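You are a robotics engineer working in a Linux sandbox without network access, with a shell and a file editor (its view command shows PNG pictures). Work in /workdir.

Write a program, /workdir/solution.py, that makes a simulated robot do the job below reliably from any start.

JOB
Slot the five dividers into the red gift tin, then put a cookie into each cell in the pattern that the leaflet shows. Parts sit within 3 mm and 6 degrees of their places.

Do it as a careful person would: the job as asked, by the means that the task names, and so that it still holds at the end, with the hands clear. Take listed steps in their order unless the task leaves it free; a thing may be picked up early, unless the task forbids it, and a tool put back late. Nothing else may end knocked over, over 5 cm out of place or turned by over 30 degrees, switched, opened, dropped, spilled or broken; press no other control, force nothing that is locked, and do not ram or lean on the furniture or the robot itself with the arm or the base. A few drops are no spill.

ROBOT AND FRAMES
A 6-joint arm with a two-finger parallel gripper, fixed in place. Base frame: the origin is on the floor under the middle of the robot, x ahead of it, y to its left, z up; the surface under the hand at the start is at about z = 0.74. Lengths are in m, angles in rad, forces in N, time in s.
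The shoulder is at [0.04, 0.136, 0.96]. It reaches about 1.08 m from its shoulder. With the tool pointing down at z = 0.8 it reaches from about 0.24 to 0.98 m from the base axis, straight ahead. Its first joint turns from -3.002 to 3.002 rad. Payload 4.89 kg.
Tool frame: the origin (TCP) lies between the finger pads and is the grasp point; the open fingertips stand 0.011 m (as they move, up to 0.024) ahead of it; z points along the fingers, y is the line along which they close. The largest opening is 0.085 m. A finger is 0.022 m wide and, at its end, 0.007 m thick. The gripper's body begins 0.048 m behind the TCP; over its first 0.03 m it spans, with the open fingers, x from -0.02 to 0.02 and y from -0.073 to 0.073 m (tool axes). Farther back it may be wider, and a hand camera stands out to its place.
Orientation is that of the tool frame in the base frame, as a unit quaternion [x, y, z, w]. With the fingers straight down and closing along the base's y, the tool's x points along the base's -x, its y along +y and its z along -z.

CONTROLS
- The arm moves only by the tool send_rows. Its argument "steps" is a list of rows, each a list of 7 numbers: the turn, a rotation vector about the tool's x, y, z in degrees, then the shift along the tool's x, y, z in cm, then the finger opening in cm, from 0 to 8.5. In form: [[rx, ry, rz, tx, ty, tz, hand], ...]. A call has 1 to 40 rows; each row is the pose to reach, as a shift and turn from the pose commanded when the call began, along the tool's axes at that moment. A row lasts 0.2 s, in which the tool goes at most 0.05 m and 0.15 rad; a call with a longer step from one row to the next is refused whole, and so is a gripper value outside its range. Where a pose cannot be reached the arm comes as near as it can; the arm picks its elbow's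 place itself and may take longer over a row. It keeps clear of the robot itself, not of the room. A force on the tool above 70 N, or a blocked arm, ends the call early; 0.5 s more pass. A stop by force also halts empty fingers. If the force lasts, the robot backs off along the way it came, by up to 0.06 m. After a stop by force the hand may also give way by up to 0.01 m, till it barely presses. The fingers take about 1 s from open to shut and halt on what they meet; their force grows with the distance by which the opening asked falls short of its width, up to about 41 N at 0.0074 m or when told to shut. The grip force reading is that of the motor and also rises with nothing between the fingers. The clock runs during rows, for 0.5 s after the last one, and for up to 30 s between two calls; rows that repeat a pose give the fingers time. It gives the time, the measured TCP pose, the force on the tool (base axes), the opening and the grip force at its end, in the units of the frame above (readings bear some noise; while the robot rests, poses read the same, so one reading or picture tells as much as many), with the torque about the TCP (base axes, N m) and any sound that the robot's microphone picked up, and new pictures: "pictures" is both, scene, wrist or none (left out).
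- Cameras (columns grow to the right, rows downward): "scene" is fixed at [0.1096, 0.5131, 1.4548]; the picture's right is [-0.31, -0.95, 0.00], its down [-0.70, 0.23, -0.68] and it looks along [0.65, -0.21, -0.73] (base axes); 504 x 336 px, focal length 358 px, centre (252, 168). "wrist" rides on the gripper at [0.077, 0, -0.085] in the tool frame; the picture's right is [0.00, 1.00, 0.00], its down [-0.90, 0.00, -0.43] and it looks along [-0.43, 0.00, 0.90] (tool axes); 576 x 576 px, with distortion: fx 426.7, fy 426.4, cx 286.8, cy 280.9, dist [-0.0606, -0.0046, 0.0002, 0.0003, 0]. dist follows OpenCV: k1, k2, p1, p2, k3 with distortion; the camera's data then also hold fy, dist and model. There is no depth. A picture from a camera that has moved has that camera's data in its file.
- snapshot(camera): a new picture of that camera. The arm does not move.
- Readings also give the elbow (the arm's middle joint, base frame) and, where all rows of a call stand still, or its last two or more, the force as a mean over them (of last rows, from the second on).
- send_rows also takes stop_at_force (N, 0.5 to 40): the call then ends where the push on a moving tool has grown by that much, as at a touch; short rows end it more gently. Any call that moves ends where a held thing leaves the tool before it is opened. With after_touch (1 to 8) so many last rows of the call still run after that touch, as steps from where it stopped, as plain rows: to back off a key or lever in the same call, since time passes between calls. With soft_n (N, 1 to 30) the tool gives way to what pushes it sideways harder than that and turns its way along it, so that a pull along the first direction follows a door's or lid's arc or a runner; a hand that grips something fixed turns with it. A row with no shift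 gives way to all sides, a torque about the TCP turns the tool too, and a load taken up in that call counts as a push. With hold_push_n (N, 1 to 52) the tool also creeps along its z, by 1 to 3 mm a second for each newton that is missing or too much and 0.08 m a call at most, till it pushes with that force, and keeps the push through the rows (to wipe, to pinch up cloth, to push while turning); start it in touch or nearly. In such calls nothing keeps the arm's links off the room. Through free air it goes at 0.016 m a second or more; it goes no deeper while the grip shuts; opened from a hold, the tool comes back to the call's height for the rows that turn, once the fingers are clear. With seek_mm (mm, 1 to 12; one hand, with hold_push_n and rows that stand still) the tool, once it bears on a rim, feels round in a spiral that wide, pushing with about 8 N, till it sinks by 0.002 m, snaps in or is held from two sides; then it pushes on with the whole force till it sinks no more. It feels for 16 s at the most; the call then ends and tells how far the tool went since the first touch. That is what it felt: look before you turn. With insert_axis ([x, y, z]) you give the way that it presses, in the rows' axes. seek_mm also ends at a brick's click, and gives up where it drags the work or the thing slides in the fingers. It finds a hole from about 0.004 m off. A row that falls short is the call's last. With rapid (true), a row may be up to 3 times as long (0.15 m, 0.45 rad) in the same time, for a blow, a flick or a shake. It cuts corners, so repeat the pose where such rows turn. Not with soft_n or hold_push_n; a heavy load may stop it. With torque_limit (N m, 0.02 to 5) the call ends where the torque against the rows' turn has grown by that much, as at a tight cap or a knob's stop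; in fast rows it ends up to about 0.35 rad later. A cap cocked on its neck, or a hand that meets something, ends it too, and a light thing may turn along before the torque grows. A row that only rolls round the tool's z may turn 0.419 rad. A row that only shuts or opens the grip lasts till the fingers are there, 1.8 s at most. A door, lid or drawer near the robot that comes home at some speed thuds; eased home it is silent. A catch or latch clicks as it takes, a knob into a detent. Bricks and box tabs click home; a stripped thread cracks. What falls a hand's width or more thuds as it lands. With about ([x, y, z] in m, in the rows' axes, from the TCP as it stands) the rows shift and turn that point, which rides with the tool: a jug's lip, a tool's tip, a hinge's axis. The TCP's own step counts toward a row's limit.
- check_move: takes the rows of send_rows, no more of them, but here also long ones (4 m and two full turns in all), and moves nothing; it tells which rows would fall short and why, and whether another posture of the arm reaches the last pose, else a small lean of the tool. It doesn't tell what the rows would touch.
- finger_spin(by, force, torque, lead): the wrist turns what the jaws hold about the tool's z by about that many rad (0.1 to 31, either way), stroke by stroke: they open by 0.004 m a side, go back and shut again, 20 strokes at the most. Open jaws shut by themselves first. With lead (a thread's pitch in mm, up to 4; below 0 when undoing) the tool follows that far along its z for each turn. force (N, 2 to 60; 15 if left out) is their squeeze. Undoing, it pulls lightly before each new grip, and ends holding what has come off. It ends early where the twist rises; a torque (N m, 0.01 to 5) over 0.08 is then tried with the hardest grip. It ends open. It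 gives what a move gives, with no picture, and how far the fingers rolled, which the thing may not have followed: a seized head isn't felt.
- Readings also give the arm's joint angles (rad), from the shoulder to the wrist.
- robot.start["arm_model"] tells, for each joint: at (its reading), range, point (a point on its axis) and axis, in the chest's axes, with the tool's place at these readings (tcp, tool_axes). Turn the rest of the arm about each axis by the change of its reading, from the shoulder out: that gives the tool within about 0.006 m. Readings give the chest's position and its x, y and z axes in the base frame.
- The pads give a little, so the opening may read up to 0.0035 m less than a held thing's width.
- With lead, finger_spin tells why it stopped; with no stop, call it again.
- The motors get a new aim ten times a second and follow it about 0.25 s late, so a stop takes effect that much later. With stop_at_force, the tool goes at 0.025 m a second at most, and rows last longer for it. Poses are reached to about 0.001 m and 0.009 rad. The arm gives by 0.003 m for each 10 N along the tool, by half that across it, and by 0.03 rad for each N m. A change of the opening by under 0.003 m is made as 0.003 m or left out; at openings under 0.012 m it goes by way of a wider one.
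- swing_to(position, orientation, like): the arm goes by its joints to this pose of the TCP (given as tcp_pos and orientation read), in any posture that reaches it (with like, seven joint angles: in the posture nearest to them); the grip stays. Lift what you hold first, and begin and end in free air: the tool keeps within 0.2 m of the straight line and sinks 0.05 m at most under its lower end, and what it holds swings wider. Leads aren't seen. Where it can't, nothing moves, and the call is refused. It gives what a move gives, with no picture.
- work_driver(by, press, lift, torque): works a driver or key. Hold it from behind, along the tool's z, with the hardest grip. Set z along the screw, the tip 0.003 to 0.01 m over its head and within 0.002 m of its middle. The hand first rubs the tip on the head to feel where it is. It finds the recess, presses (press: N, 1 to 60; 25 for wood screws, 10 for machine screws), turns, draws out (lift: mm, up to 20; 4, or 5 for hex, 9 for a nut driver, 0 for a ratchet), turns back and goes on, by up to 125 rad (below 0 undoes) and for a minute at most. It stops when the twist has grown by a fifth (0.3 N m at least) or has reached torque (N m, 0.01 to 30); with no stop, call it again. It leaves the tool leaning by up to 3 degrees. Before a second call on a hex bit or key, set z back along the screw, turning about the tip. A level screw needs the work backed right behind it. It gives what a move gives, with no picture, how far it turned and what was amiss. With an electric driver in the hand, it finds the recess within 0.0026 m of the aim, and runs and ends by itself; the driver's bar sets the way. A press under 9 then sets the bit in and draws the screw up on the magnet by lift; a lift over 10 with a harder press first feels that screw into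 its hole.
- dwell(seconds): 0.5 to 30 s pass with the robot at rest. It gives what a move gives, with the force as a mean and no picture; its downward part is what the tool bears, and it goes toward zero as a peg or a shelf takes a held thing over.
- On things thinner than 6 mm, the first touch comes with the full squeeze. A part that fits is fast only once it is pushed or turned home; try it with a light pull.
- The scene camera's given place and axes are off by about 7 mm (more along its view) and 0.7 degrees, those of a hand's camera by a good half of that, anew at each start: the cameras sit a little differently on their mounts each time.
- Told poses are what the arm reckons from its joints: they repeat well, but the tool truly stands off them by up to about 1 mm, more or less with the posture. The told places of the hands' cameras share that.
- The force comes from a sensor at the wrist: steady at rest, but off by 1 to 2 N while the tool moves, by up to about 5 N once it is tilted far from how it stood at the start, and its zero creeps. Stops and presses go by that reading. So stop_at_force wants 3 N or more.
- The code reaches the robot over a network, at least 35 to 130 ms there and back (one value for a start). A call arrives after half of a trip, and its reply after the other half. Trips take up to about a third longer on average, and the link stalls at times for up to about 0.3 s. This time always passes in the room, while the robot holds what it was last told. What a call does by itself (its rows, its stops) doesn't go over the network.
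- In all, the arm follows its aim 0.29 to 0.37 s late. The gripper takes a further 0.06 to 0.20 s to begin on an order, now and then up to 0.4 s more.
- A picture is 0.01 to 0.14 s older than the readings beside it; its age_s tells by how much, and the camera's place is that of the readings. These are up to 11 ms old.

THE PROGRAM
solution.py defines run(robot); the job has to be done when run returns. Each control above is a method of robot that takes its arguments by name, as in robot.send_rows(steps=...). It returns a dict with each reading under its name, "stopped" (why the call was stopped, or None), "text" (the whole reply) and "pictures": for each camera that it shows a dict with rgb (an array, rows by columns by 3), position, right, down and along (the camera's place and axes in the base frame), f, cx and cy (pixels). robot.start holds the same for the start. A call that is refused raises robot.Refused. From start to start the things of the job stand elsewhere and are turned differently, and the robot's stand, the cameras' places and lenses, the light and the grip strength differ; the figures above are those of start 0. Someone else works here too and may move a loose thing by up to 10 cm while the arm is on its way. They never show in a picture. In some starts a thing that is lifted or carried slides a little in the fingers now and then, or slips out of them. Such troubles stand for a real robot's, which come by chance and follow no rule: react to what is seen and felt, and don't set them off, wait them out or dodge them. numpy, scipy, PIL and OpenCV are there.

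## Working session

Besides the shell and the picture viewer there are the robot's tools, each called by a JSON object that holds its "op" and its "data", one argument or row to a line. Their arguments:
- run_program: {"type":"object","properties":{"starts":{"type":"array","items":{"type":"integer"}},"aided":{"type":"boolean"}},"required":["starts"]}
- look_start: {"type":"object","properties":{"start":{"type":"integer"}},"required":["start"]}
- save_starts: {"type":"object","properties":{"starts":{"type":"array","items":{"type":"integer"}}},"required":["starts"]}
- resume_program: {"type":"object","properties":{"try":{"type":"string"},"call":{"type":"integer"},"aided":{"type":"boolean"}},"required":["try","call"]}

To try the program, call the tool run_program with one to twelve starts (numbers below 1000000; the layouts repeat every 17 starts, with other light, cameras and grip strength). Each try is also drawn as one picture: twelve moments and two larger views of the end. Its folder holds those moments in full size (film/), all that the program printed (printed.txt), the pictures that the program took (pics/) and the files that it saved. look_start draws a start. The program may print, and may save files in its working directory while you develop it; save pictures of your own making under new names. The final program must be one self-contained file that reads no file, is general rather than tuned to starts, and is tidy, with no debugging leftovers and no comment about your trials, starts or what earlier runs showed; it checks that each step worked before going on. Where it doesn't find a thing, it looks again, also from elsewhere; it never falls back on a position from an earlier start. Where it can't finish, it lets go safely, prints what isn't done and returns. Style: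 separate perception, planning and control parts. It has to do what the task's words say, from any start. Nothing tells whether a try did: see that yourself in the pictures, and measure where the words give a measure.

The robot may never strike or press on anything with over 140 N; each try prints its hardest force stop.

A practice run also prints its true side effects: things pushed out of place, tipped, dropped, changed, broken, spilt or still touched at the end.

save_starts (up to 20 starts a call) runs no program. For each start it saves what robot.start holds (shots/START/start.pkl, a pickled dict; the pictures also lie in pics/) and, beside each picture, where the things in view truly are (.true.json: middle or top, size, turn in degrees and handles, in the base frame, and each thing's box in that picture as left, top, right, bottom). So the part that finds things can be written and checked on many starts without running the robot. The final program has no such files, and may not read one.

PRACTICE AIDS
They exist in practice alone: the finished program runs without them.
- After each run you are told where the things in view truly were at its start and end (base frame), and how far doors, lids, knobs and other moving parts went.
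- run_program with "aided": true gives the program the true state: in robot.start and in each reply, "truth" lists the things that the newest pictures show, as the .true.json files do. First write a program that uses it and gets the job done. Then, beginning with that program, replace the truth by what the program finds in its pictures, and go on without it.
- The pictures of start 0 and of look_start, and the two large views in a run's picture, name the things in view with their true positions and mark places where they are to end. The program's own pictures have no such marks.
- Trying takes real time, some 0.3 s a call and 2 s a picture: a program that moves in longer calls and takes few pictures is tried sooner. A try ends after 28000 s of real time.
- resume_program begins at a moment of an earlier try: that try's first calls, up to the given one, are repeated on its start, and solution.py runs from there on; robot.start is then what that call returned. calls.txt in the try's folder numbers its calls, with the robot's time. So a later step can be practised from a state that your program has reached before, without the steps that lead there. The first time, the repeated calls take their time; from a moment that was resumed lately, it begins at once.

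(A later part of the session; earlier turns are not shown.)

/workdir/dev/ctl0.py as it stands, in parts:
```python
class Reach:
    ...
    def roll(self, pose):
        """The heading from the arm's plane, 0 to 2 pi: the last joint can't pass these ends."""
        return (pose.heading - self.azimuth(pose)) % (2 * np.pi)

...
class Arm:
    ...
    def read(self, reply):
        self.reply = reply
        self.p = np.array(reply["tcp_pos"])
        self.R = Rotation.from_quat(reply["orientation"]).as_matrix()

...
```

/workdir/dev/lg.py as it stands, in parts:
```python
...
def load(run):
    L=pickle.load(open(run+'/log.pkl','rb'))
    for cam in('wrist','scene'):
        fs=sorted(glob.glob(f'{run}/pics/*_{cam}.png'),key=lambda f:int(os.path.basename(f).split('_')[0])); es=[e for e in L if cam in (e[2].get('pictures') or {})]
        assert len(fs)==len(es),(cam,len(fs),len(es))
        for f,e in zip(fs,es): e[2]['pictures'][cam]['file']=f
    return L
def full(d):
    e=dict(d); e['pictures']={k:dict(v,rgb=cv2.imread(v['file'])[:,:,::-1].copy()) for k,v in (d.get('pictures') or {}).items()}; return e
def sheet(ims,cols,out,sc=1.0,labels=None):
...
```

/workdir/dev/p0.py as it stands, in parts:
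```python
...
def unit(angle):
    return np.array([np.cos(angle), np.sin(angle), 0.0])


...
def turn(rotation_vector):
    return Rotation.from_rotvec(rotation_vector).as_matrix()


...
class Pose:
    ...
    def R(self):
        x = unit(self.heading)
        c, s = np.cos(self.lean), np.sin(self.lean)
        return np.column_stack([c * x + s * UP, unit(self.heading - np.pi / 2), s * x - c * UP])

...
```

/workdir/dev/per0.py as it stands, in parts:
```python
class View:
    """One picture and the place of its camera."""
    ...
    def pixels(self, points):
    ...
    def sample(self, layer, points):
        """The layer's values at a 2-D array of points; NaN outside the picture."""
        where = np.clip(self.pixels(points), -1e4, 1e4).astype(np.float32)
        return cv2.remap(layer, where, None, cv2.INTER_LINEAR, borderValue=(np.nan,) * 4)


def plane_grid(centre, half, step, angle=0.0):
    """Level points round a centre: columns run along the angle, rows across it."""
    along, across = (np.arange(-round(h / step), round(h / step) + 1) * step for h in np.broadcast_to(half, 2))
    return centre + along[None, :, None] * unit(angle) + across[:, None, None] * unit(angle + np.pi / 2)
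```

```bash
cd /workdir; cat > /tmp/a.py <<'E'
import sys,time; sys.path.insert(0,'dev')
from lg import *
ims=[];lab=[]
for s in (2,8,11,16):
    L=load(f'runs/005_start{s}')
    n=-1
    for e in L:
        if e[3]=='rack_over': n+=1
        if e[3] in('carry','tin_low') and e[2].get('pictures'):
            d=e[2]; R=Rot.from_quat(d['orientation']).as_matrix()
            dv=[t for t in d['truth'] if 'divider' in t['name']]; t=max(dv,key=lambda t:t['centre'][2])
            loc=np.round(1000*R.T@(np.array(t['centre'])-d['tcp_pos']),1)
            print(s,n,e[3],loc,t['tilt'],'lean',np.round(np.degrees(np.arcsin(R[2,0]))),d['opening'],d['finger_force'],d['torque'])
            if e[3]=='tin_low' and s in(2,16): ims.append(full(d)['pictures']['wrist']['rgb'][:,220:330]); lab.append(f"{s} {n} {t['tilt']}")
sheet(ims,10,'v/w.png',1.7,lab)
E
python /tmp/a.py
```

```text
2 0 carry [-1.2 -0.4 27.9] 0 lean 14.0 0.0024 19.3 [0.08, -0.08, 0.03]
2 0 tin_low [-1.1 -0.1 27.6] 0 lean 14.0 0.0024 19.1 [-0.03, -0.04, 0.02]
2 1 carry [18.8  0.2 27.5] 4 lean 0.0 0.0024 19.5 [0.12, -0.09, 0.0]
2 1 tin_low [19.2  0.1 27.1] 4 lean 0.0 0.0024 18.6 [-0.01, -0.1, 0.01]
2 2 carry [19.  -0.3 25.1] 0 lean -0.0 0.0024 19.8 [0.11, -0.04, -0.01]
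2 2 tin_low [19.2 -0.4 24.5] 0 lean -0.0 0.0024 19.8 [0.06, -0.1, 0.0]
2 3 carry [19.9  0.4 24.2] 0 lean -0.0 0.0024 18.9 [0.12, -0.07, 0.0]
2 3 tin_low [20.4  0.3 24.8] 0 lean -0.0 0.0024 19.8 [0.09, -0.09, 0.01]
2 4 carry [18.9 -0.1 29.6] 0 lean 8.0 0.0024 19.6 [0.08, 0.0, -0.01]
2 4 tin_low [19.5 -0.3 29.5] 0 lean 8.0 0.0024 19.0 [0.01, -0.09, 0.01]
8 0 carry [ 1.1 -0.4 27.2] 0 lean 8.0 0.0023 24.9 [0.08, -0.05, 0.02]
8 0 tin_low [ 0.8 -0.2 26.7] 0 lean 8.0 0.0023 24.3 [-0.01, -0.14, 0.02]
8 2 carry [20.2  0.4 24.6] 0 lean -0.0 0.0023 24.4 [0.05, -0.07, -0.01]
8 2 tin_low [20.2  0.  24.1] 0 lean -0.0 0.0023 24.4 [0.07, -0.06, 0.0]
8 3 carry [19.7  0.4 24.4] 0 lean -0.0 0.0023 24.0 [0.07, -0.03, 0.0]
8 3 tin_low [20.8 -0.1 25.1] 0 lean -0.0 0.0023 24.2 [0.01, -0.05, 0.01]
8 4 carry [19.6  1.2 25.3] 0 lean -0.0 0.0023 23.9 [0.11, -0.11, 0.02]
8 4 tin_low [19.5  0.4 24.6] 0 lean 0.0 0.0023 24.4 [0.06, 0.04, 0.03]
8 5 carry [19.9  0.4 28.9] 0 lean 8.0 0.0023 24.3 [0.11, -0.11, -0.02]
8 5 tin_low [19.4  0.  28.9] 0 lean 8.0 0.0023 24.7 [0.08, -0.13, -0.01]
11 0 carry [-0.  -0.2 25.7] 0 lean 0.0 0.0024 18.2 [0.05, -0.02, 0.0]
11 0 tin_low [ 0.1 -0.1 25. ] 0 lean 0.0 0.0024 18.0 [-0.02, -0.01, 0.01]
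11 1 carry [19.9  0.1 24.9] 0 lean -0.0 0.0024 18.6 [0.05, 0.02, 0.0]
11 1 tin_low [20.2  0.1 24.8] 0 lean -0.0 0.0024 18.7 [-0.04, 0.0, 0.02]
11 2 carry [19.4  0.7 25.1] 0 lean 0.0 0.0024 18.6 [0.03, -0.02, 0.0]
11 2 tin_low [19.1  0.3 24.7] 0 lean 0.0 0.0024 18.7 [0.03, -0.07, 0.01]
11 3 carry [19.2 -0.  25.4] 0 lean -0.0 0.0024 18.4 [0.03, -0.04, 0.0]
11 3 tin_low [19.3  0.  24.9] 0 lean -0.0 0.0024 18.7 [0.03, -0.03, 0.01]
11 4 carry [-21.1  -0.4  18.2] 0 lean 32.0 0.0024 18.1 [0.0, -0.04, -0.04]
11 4 tin_low [-20.9  -0.2  18.5] 0 lean 32.0 0.0024 18.5 [-0.07, -0.1, -0.05]
16 0 carry [ 0.5 -0.6 27.8] 0 lean -14.0 0.0023 25.0 [-0.02, 0.01, -0.01]
16 0 tin_low [ 0.6 -0.5 27.9] 0 lean -14.0 0.0023 25.1 [0.03, 0.04, 0.0]
16 1 carry [18.5  0.7 28.9] 0 lean 8.0 0.0023 25.1 [0.07, 0.07, 0.0]
16 1 tin_low [18.4  0.8 29.4] 0 lean 8.0 0.0023 25.5 [0.0, 0.06, 0.01]
16 2 carry [18.9  1.  29. ] 0 lean 8.0 0.0023 25.0 [0.03, 0.01, 0.02]
16 2 tin_low [19.2 -0.  28.9] 0 lean 8.0 0.0023 25.6 [0.02, 0.03, 0.01]
16 3 carry [18.5  1.3 29.5] 7 lean -0.0 0.0023 25.0 [0.07, 0.14, -0.02]
16 3 tin_low [18.3  1.  30.1] 7 lean -0.0 0.0023 25.1 [-0.04, 0.05, 0.0]
16 4 carry [19.4  0.9 29.4] 0 lean 8.0 0.0023 25.0 [0.09, 0.11, 0.02]
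16 4 tin_low [19.6  0.5 29. ] 0 lean 8.0 0.0023 24.9 [0.06, 0.04, 0.0]
```

View /workdir/v/w.png

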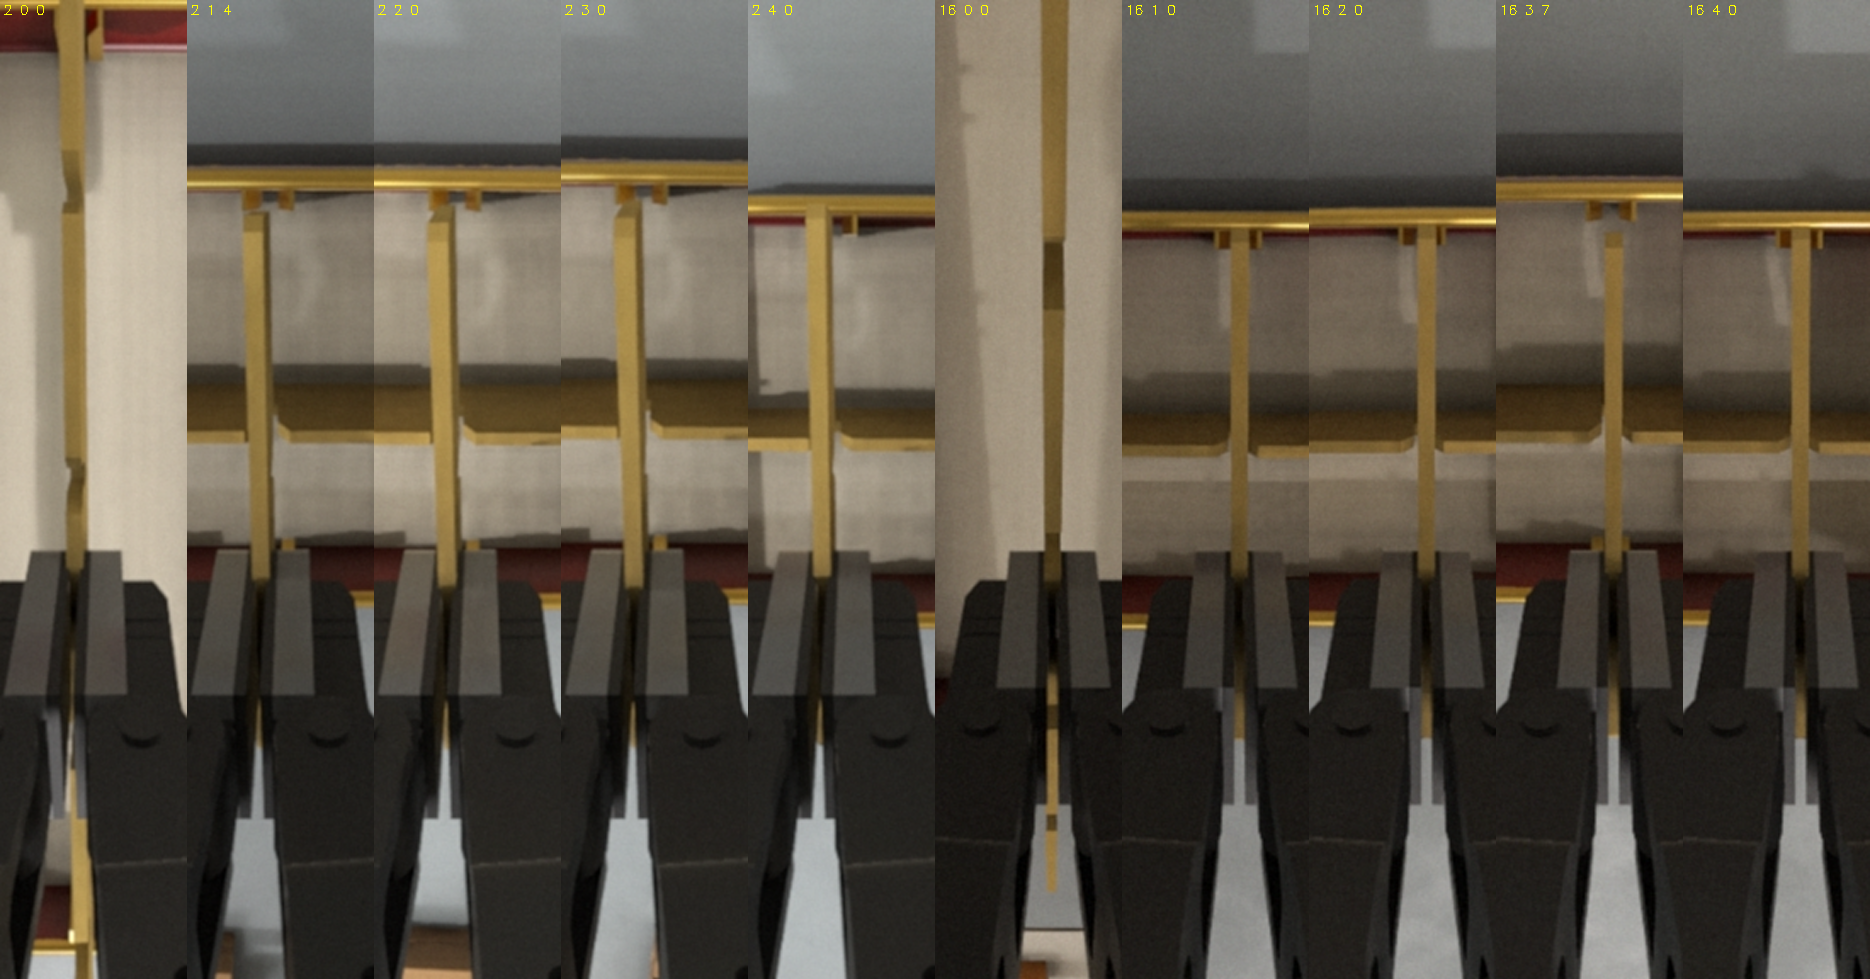

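```bash
cd /workdir; cat > /tmp/a.py <<'E'
import sys,time; sys.path.insert(0,'dev')
from lg import *
for f in ('p0','per0','per1','per2'): exec(open(f'dev/{f}.py').read())
K=['snow','strawberry','chocolate','pandan','pineapple']
tiles={k:[] for k in K}
for s in range(17):
    S=pickle.load(open(f'shots/{s}/start.pkl','rb')); v=View(S['pictures']['scene'])
    T=json.load(open(f'shots/{s}/pics/000_scene.true.json'))['things']
    for k in K:
        t=[t for t in T if k in t['name']][0]; b=t['box']; cx,cy=(b[0]+b[2])//2,(b[1]+b[3])//2
        tiles[k].append(cv2.getRectSubPix(S['pictures']['scene']['rgb'],(26,26),(cx,cy)))
sheet([t for k in K for t in tiles[k]],17,'v/w.png',4)
tiles={k:[] for k in K}
for s in (2,8,11,16):
    L=load(f'runs/005_start{s}')
    for k in K:
        out={'ck_over':[],'ck_out':[]}
        for e in L:
            if e[3] in out and e[2].get('pictures'):
                d=full(e[2]); v=View(d['pictures']['wrist'])
                for t in d['truth']:
                    if k in t['name']:
                        tin=[t for t in L[0][2]['truth'] if 'tin' in t['name']][0]
                        intin=np.linalg.norm(np.array(t['centre'])-tin['centre'])<0.1
                        px=v.pixels(np.array(t['centre']))
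                        if 60<px[1]<280 and 60<px[0]<516 and intin==(e[3]=='ck_out'): out[e[3]].append(np.nan_to_num(v.sample(v.rgb,plane_grid(np.array(t['centre']),0.026,0.0004))).astype(np.uint8))
        for n in out: tiles[k]+=(out[n]+[np.zeros((131,131,3),np.uint8)]*2)[:2]
sheet([t for k in K for t in tiles[k]],16,'v/w2.png',0.9)
E
python /tmp/a.py
```

```text
(no output)
```

View /workdir/v/w.png

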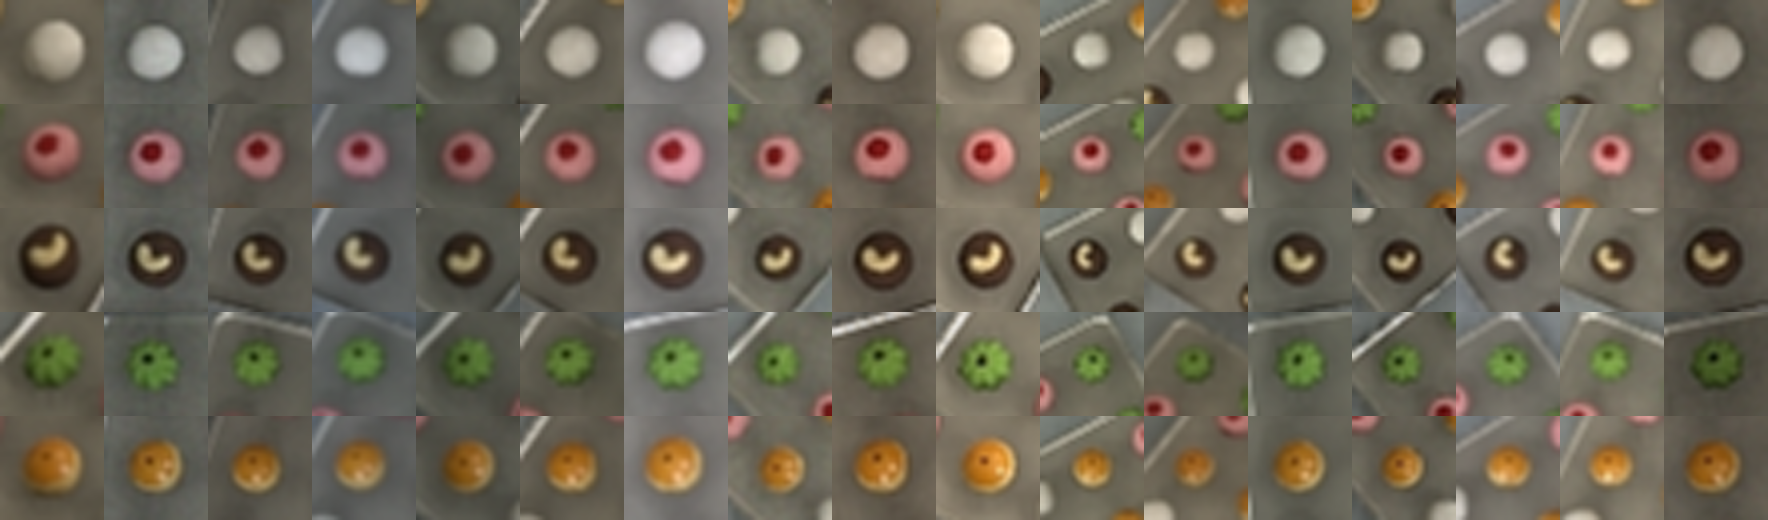

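View /workdir/v/w2.png

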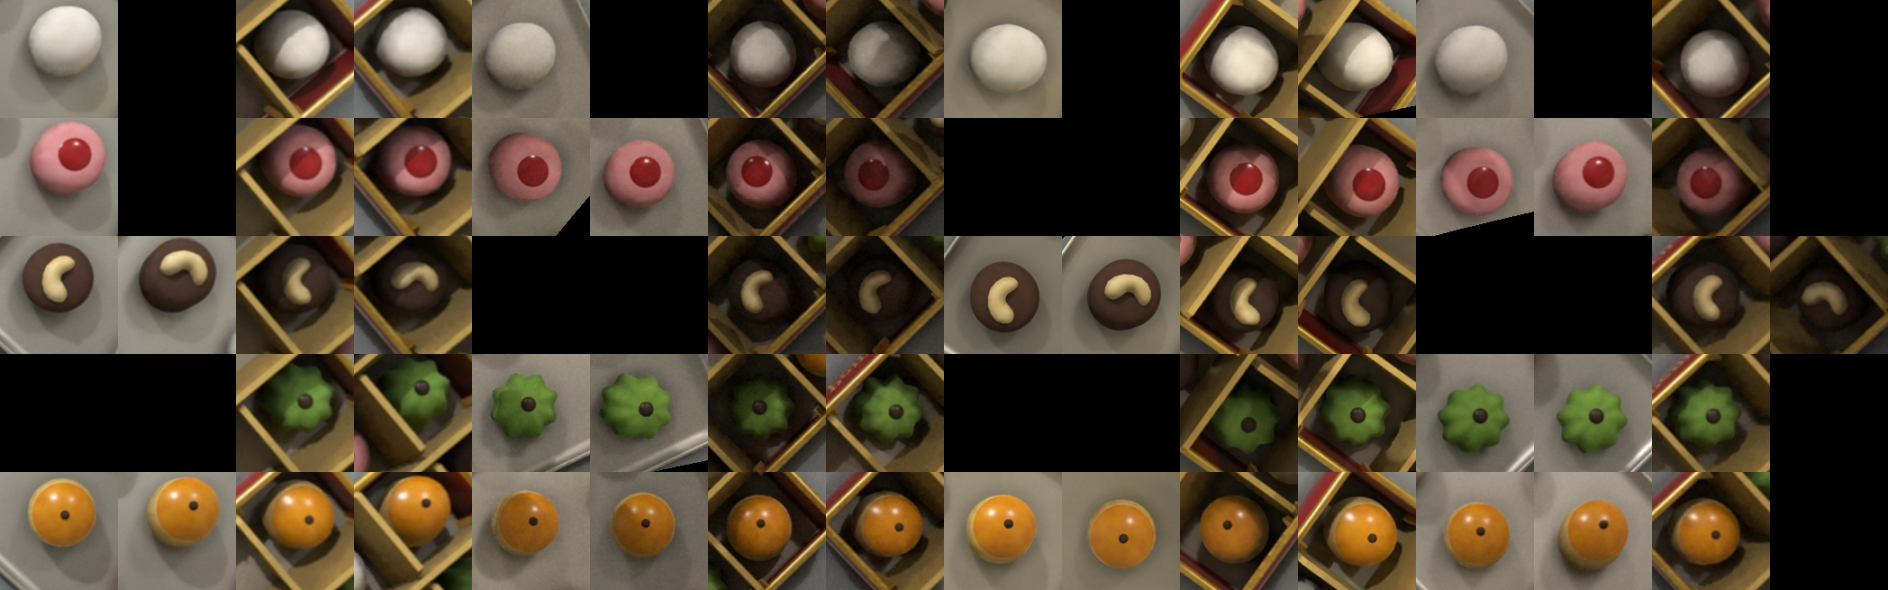

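```bash
cd /workdir; cat > /tmp/a.py <<'E'
import sys,time; sys.path.insert(0,'dev')
from lg import *
P=[(222,117),(865-605,80),(1567-1210,120),(385,490-403),(835-605,490-403),(1645-1210,468-403),(311,886-806),(900-605,878-806),(1523-1210,905-806),
(226,98),(1058-605,182),(1582-1210,128),(290,480-403),(892-605,496-403),(1728-1210,565-403),(417,925-806),(972-605,892-806)]
ims=[]
for s in range(17):
    im=cv2.imread(f'shots/{s}/pics/000_scene.png')[:,:,::-1].copy()
    ims.append(cv2.getRectSubPix(im,(76,76),(P[s][0]/1.2,P[s][1]/1.2)))
L=pickle.load(open('runs/003_start5/log.pkl','rb')); print(len(L))
sheet(ims,6,'v/w.png',4)
sheet([d['pictures']['wrist']['rgb'] for d in L if 'wrist' in d['pictures']],5,'v/w2.png',0.6)
E
python /tmp/a.py
```

```text
16
```

View /workdir/v/w.png

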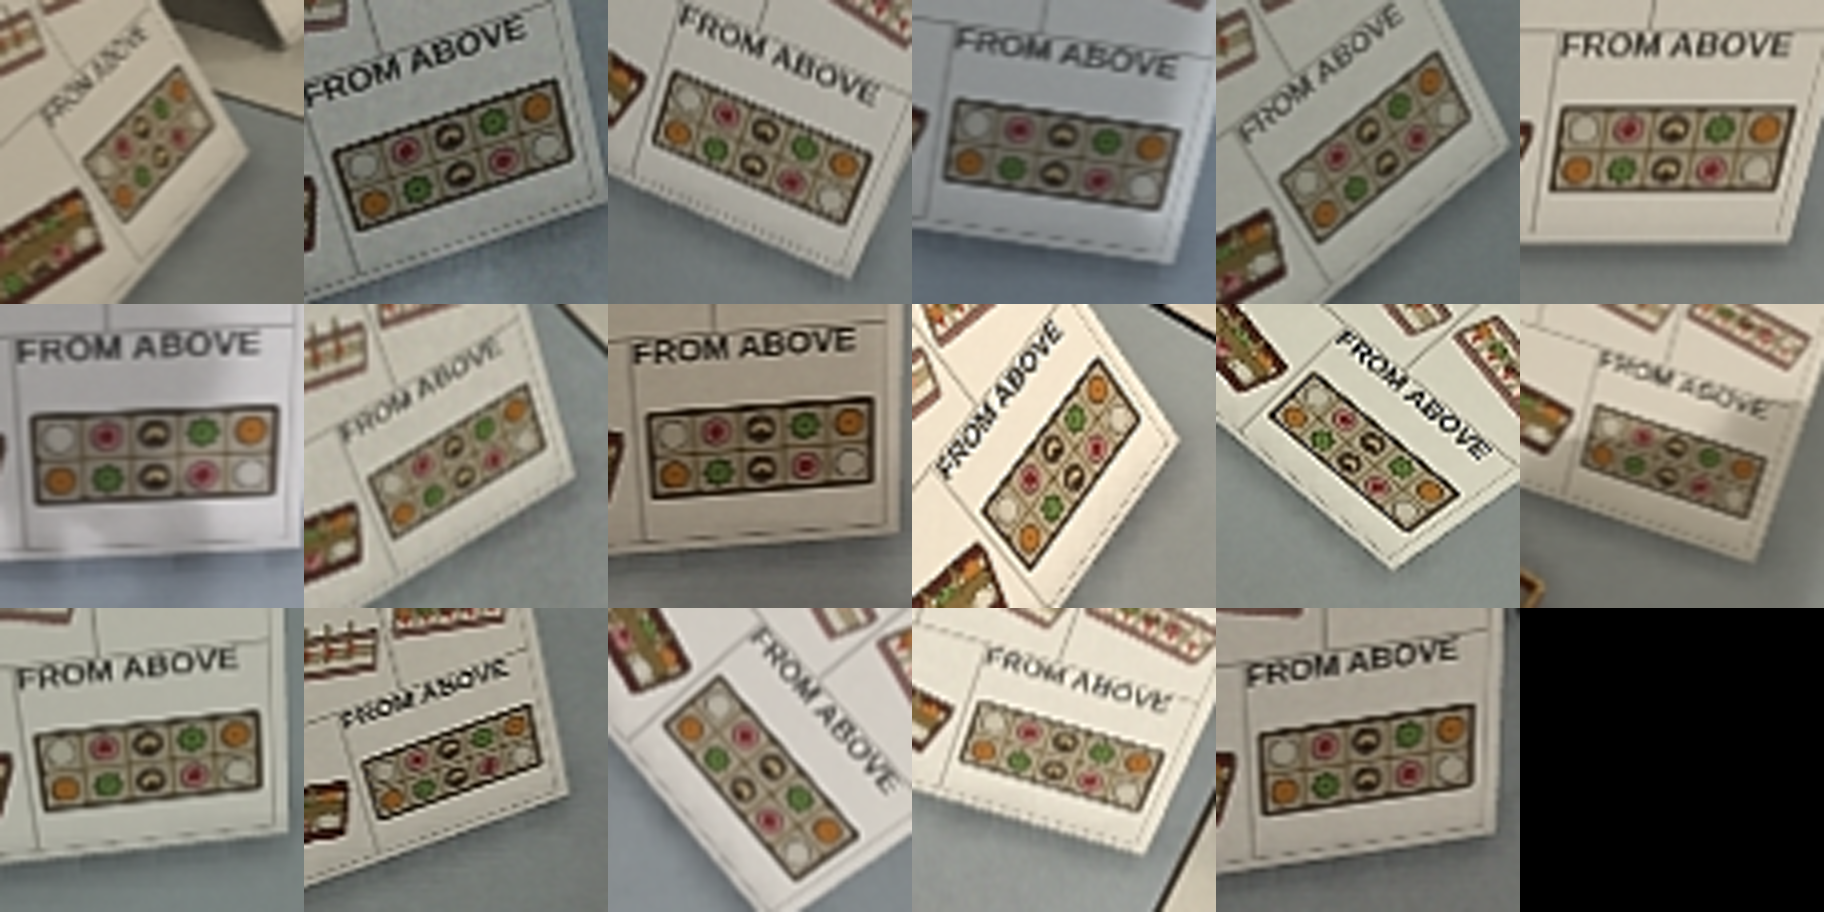

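View /workdir/v/w2.png

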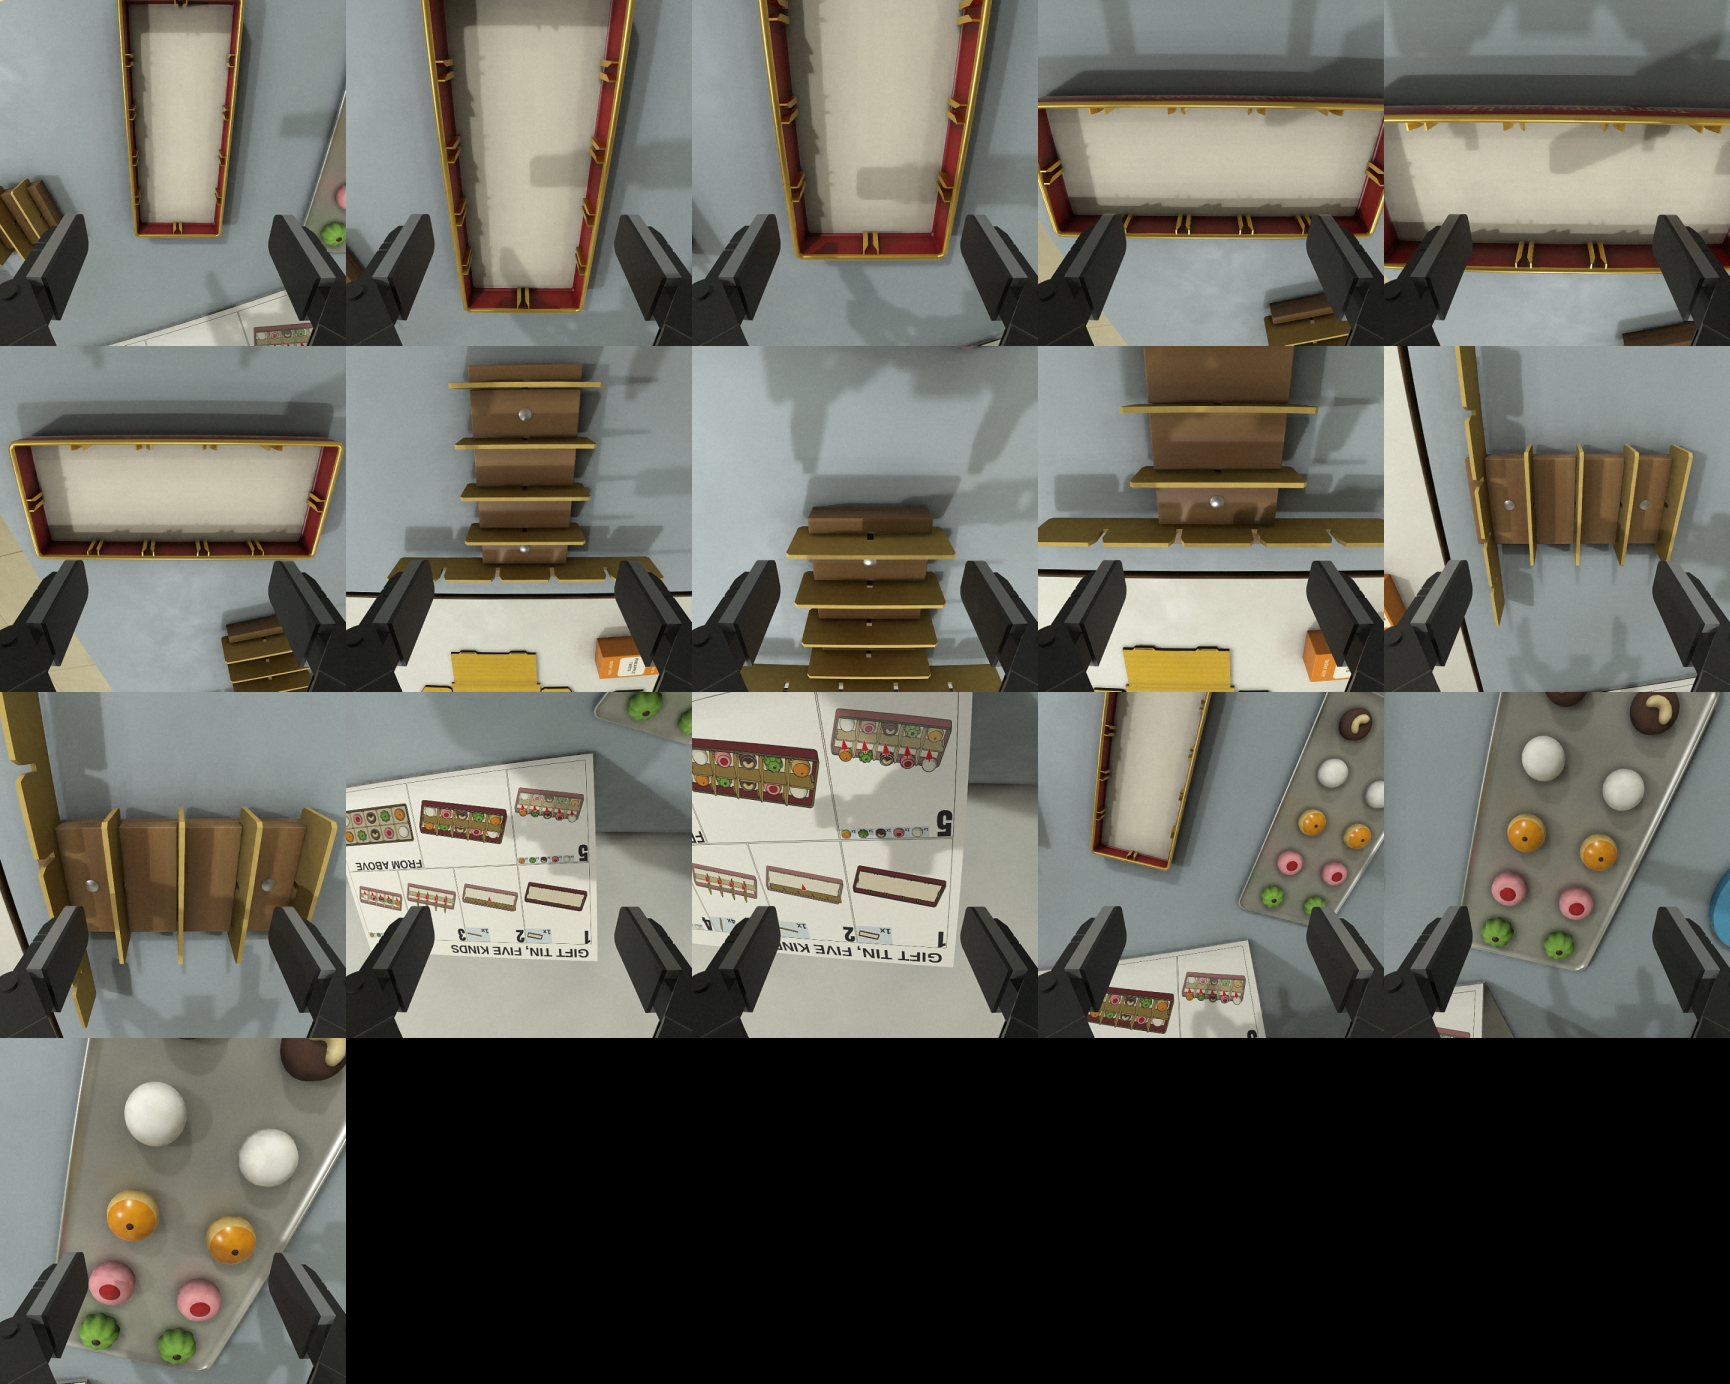

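```bash
cd /workdir; cat > dev/per3.py <<'E'


def tint(rgb, ground):
    """A colour against the ground that it lies on: brightness, redness and yellowness, as logarithms."""
    red, green, blue = np.moveaxis(np.log((rgb + 10) / (ground + 10)), -1, 0)
    return np.stack([(red + green) / 2, red - green, green - blue], -1)


def ring(radii, count=24):
    """Level offsets on circles: a row for each direction, a column for each radius."""
    return np.array([[radius * unit(angle) for radius in radii] for angle in np.arange(count) * 2 * np.pi / count])


def panels(view):
    """The corners of dark four-sided patches on a bright ground, clockwise from the start of a long side."""
    blue = cv2.GaussianBlur(view.rgb[..., 2], (0, 0), 0.6)
    for width, level in product((31, 91), (0.85, 0.75, 0.65, 0.55)):
        paper = cv2.morphologyEx(blue, cv2.MORPH_CLOSE, np.ones((width, width), np.uint8))
        for outline in cv2.findContours(np.uint8(blue < level * paper), cv2.RETR_LIST, cv2.CHAIN_APPROX_SIMPLE)[0]:
            if cv2.contourArea(outline) < 250:
                continue
            hull = cv2.convexHull(outline)
            corners = np.float32(cv2.approxPolyDP(hull, 0.04 * cv2.arcLength(hull, True), True)[:, 0])
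            if len(corners) == 4 and cv2.contourArea(outline) > 0.8 * cv2.contourArea(hull):
                if cv2.contourArea(corners, True) < 0:
                    corners = corners[::-1]
                sides = np.linalg.norm(np.roll(corners, -1, 0) - corners, axis=1)
                yield np.roll(corners, int(sides[1::2].sum() > sides[::2].sum()), 0)
E
cat > /tmp/a.py <<'E'
import sys,time; sys.path.insert(0,'dev')
from lg import *
for f in ('p0','per0','per1','per2','per3'): exec(open(f'dev/{f}.py').read())
P=[(222,117),(865-605,80),(1567-1210,120),(385,490-403),(835-605,490-403),(1645-1210,468-403),(311,886-806),(900-605,878-806),(1523-1210,905-806),
(226,98),(1058-605,182),(1582-1210,128),(290,480-403),(892-605,496-403),(1728-1210,565-403),(417,925-806),(972-605,892-806)]
K=['snow','strawberry','chocolate','pandan','pineapple']
CELLS=np.array([[(k-2)*0.044,s*0.0224,0] for s in(1,-1) for k in range(5)])
out=[];Q={}
for s in range(17):
    S=pickle.load(open(f'shots/{s}/start.pkl','rb')); v=View(S['pictures']['scene'])
    qs=list(panels(v)); good=[q for q in qs if np.linalg.norm(q.mean(0)-np.array(P[s])/1.2)<4]
    for q in good:
        H=cv2.getPerspectiveTransform(np.float32([[-1,1],[1,1],[1,-1],[-1,-1]])*np.float32([.113,.047]),q)
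        def col(pts): return cv2.remap(v.rgb,cv2.perspectiveTransform(np.float32(pts[...,:2]),H),None,cv2.INTER_LINEAR)
        band=col(CELLS[:,None]+ring([.006,.009,.012],12).reshape(-1,3)).mean(1)
        paper=np.median(col(np.array([[[x,y,0] for x in np.linspace(-.11,.11,11) for y in(-.06,.06)]]))[0],0)
        t=tint(band,paper); out.append(np.stack([t[:5],t[5:][::-1]]))
    q=good[len(good)//2]
    ok,rv,tv,err=cv2.solvePnPGeneric(np.float32([[-1,1,0],[1,1,0],[1,-1,0],[-1,-1,0]])*np.float32([.113,.047,0])*0.5,q,np.array([[S['pictures']['scene']['f'],0,252],[0,S['pictures']['scene']['f'],168],[0,0,1.]]),None,flags=cv2.SOLVEPNP_IPPE)
    print(s,len(qs),len(good),[(np.round(v.position+t[:,0]@v.axes,3),np.round(turn(r[:,0])[:,2]@v.axes,2)) for r,t in zip(rv,tv)])
out=np.concatenate(out); print(out.mean(0),out.std(0),out.min(0),out.max(0),sep='\n')
E
python /tmp/a.py
```

```text
0 65 7 [(array([0.898, 0.437, 0.902]), array([-0.63, -0.64,  0.44])), (array([0.896, 0.44 , 0.901]), array([-0.54,  0.75,  0.38]))]
1 78 8 [(array([0.894, 0.5  , 0.963]), array([-0.6 , -0.67,  0.44])), (array([0.894, 0.501, 0.964]), array([-0.04,  0.23,  0.97]))]
2 77 8 [(array([0.893, 0.508, 0.962]), array([-0.81, -0.43,  0.4 ])), (array([0.893, 0.507, 0.963]), array([ 0.27, -0.08,  0.96]))]
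3 64 8 [(array([0.963, 0.476, 0.936]), array([ 0.01, -0.04,  1.  ])), (array([0.961, 0.476, 0.937]), array([-0.63, -0.63,  0.44]))]
4 78 8 [(array([0.776, 0.524, 0.965]), array([-0.66, -0.57,  0.48])), (array([0.774, 0.526, 0.966]), array([-0.2 ,  0.47,  0.86]))]
5 65 8 [(array([0.929, 0.418, 0.967]), array([-0.48, -0.75,  0.46])), (array([0.927, 0.419, 0.968]), array([-0.3 ,  0.27,  0.91]))]
6 68 7 [(array([0.824, 0.554, 0.952]), array([-0.67, -0.62,  0.41])), (array([0.824, 0.555, 0.952]), array([-0.02,  0.11,  0.99]))]
7 65 8 [(array([0.97 , 0.4  , 0.978]), array([-0.68, -0.56,  0.47])), (array([0.969, 0.402, 0.979]), array([-0.09,  0.48,  0.87]))]
8 73 8 [(array([0.828, 0.53 , 0.947]), array([-0.55, -0.7 ,  0.46])), (array([0.828, 0.53 , 0.948]), array([-0.15,  0.  ,  0.99]))]
9 60 6 [(array([0.886, 0.35 , 0.968]), array([-0.54, -0.7 ,  0.46])), (array([0.885, 0.352, 0.967]), array([-0.28,  0.65,  0.71]))]
10 56 8 [(array([0.954, 0.421, 0.958]), array([-0.56, -0.71,  0.44])), (array([0.953, 0.422, 0.959]), array([0.02, 0.36, 0.93]))]
11 66 8 [(array([0.864, 0.557, 1.002]), array([ 0.12, -0.02,  0.99])), (array([0.863, 0.557, 1.002]), array([-0.6 , -0.65,  0.46]))]
12 67 8 [(array([0.734, 0.581, 0.961]), array([-0.78, -0.47,  0.42])), (array([0.734, 0.582, 0.962]), array([0.17, 0.16, 0.97]))]
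13 52 6 [(array([0.852, 0.467, 1.007]), array([-0.77, -0.49,  0.4 ])), (array([0.852, 0.468, 1.007]), array([0.13, 0.3 , 0.94]))]Traceback (most recent call last):
  File "/tmp/a.py", line 18, in <module>
    q=good[len(good)//2]
      ~~~~^^^^^^^^^^^^^^
IndexError: list index out of range
```

```bash
cd /workdir; cat > /tmp/b.py <<'E'
import sys,time; sys.path.insert(0,'dev')
from lg import *
for f in ('p0','per0','per1','per2','per3'): exec(open(f'dev/{f}.py').read())
S=pickle.load(open(f'shots/14/start.pkl','rb')); v=View(S['pictures']['scene'])
blue = cv2.GaussianBlur(v.rgb[..., 2], (0, 0), 0.6); ims=[]
for width, level in product((31, 91), (0.85, 0.75, 0.65, 0.55)):
    paper = cv2.morphologyEx(blue, cv2.MORPH_CLOSE, np.ones((width, width), np.uint8))
    ims.append(np.dstack([np.uint8(blue < level * paper)*255]*3)[80:200,380:500])
sheet(ims,4,'v/w.png',3)
for q in panels(v):
    if np.linalg.norm(q.mean(0)-[432,135])<20: print(q.tolist(),q.mean(0))
E
python /tmp/b.py
```

```text
[[420.0, 114.0], [456.0, 153.0], [442.0, 165.0], [407.0, 126.0]] [431.25 139.5 ]
[[421.0, 114.0], [456.0, 153.0], [442.0, 165.0], [408.0, 128.0]] [431.75 140.  ]
[[421.0, 114.0], [456.0, 153.0], [441.0, 165.0], [408.0, 127.0]] [431.5  139.75]
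[[420.0, 115.0], [456.0, 154.0], [441.0, 165.0], [408.0, 127.0]] [431.25 140.25]
[[420.0, 114.0], [456.0, 153.0], [442.0, 165.0], [407.0, 126.0]] [431.25 139.5 ]
[[421.0, 114.0], [456.0, 153.0], [442.0, 165.0], [408.0, 128.0]] [431.75 140.  ]
[[421.0, 114.0], [456.0, 153.0], [441.0, 165.0], [408.0, 127.0]] [431.5  139.75]
[[420.0, 115.0], [456.0, 154.0], [441.0, 165.0], [408.0, 127.0]] [431.25 140.25]
```

```bash
cd /workdir; sed -i 's/np.array(P\[s\])\/1.2)<4/np.array(P[s])\/1.2)<7/; s/^    print(s,len(qs).*$//' /tmp/a.py; python /tmp/a.py; cat > /tmp/b.py <<'E'
import sys,time; sys.path.insert(0,'dev')
from lg import *
for f in ('p0','per0','per1','per2','per3'): exec(open(f'dev/{f}.py').read())
K=['snow','strawberry','chocolate','pandan','pineapple']
out={(k,c):[] for k in K for c in('scene','wrist')}
def add(v,p,k,c):
    b=v.sample(v.rgb,p+ring([.008,.010,.012])); g=v.sample(v.rgb,p+ring([.019,.021,.023]))
    if np.isnan(g).any(): return
    out[k,c].append(np.r_[tint(np.median(b.reshape(-1,3),0),np.median(g.reshape(-1,3),0)),tint(np.median(g.reshape(-1,3),0),np.full(3,128.))])
for s in range(17):
    S=pickle.load(open(f'shots/{s}/start.pkl','rb')); v=View(S['pictures']['scene'])
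    T=json.load(open(f'shots/{s}/pics/000_scene.true.json'))['things']
    for t in T:
        for k in K:
            if k in t['name']:
                b=t['box']; pic=S['pictures']['scene']; d=np.array([((b[0]+b[2])/2-.5-252)/pic['f'],((b[1]+b[3])/2-.5-168)/pic['f'],1])@v.axes
                add(v,v.position+d*(0.753-v.position[2])/d[2],k,'scene')
for s in (2,8,11,16):
    L=load(f'runs/005_start{s}'); tin=[t for t in L[0][2]['truth'] if 'tin' in t['name']][0]
    for e in L:
        if e[3] in ('ck_over','calib','') and 'wrist' in (e[2].get('pictures') or {}):
            d=full(e[2]); v=View(d['pictures']['wrist'])
            for t in d['truth']:
              for k in K:
                if k in t['name'] and np.linalg.norm(np.array(t['centre'])-tin['centre'])>0.11 and v.pixels(np.array(t['centre']))[1]<290: add(v,np.array(t['centre']),k,'wrist')
for k,o in out.items():
    o=np.array(o); print(k,len(o),np.round(o.mean(0),2),np.round(o.std(0),2))
E
python /tmp/b.py
```

```text
[[-0.2046  0.021   0.0549]
 [-0.6381  0.3564  0.0261]
 [-0.7653  0.1118  0.2025]
 [-0.7417 -0.1305  0.4164]
 [-0.5475  0.3093  0.4808]]
[[0.0637 0.0064 0.0097]
 [0.0523 0.0378 0.0196]
 [0.0838 0.0156 0.0219]
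 [0.0583 0.0293 0.0495]
 [0.0475 0.0245 0.0581]]
[[-0.3165  0.007   0.0309]
 [-0.7714  0.1954 -0.0183]
 [-0.9442  0.0715  0.1378]
 [-0.8434 -0.1811  0.2588]
 [-0.6198  0.1784  0.2533]]
[[ 0.0364  0.0403  0.0817]
 [-0.4595  0.4158  0.0734]
 [-0.5126  0.146   0.244 ]
 [-0.5396 -0.0417  0.4999]
 [-0.3068  0.3442  0.5787]]
('snow', 'scene') 34 [ 0.59 -0.01 -0.04 -0.27  0.03  0.11] [0.04 0.01 0.01 0.1  0.03 0.04]
('snow', 'wrist') 9 [ 0.32 -0.   -0.03 -0.02  0.05  0.13] [0.15 0.01 0.03 0.05 0.01 0.03]
('strawberry', 'scene') 34 [ 0.39  0.28 -0.09 -0.29  0.07  0.1 ] [0.07 0.03 0.01 0.11 0.03 0.04]
('strawberry', 'wrist') 10 [ 0.04  0.38 -0.05 -0.1   0.07  0.11] [0.15 0.04 0.03 0.11 0.01 0.02]
('chocolate', 'scene') 34 [-0.47  0.21  0.16 -0.29  0.03  0.1 ] [0.07 0.02 0.04 0.11 0.03 0.04]
('chocolate', 'wrist') 13 [-0.49  0.18  0.07 -0.07  0.05  0.12] [0.14 0.09 0.03 0.09 0.01 0.03]
('pandan', 'scene') 34 [ 0.12 -0.24  0.53 -0.31  0.01  0.13] [0.06 0.02 0.04 0.11 0.03 0.04]
('pandan', 'wrist') 11 [-0.14 -0.22  0.56 -0.1   0.04  0.13] [0.14 0.07 0.15 0.09 0.02 0.02]
('pineapple', 'scene') 34 [ 0.29  0.32  0.75 -0.28  0.05  0.13] [0.05 0.02 0.1  0.11 0.03 0.04]
('pineapple', 'wrist') 19 [ 0.05  0.33  0.82 -0.06  0.07  0.14] [0.13 0.05 0.16 0.1  0.02 0.03]
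```

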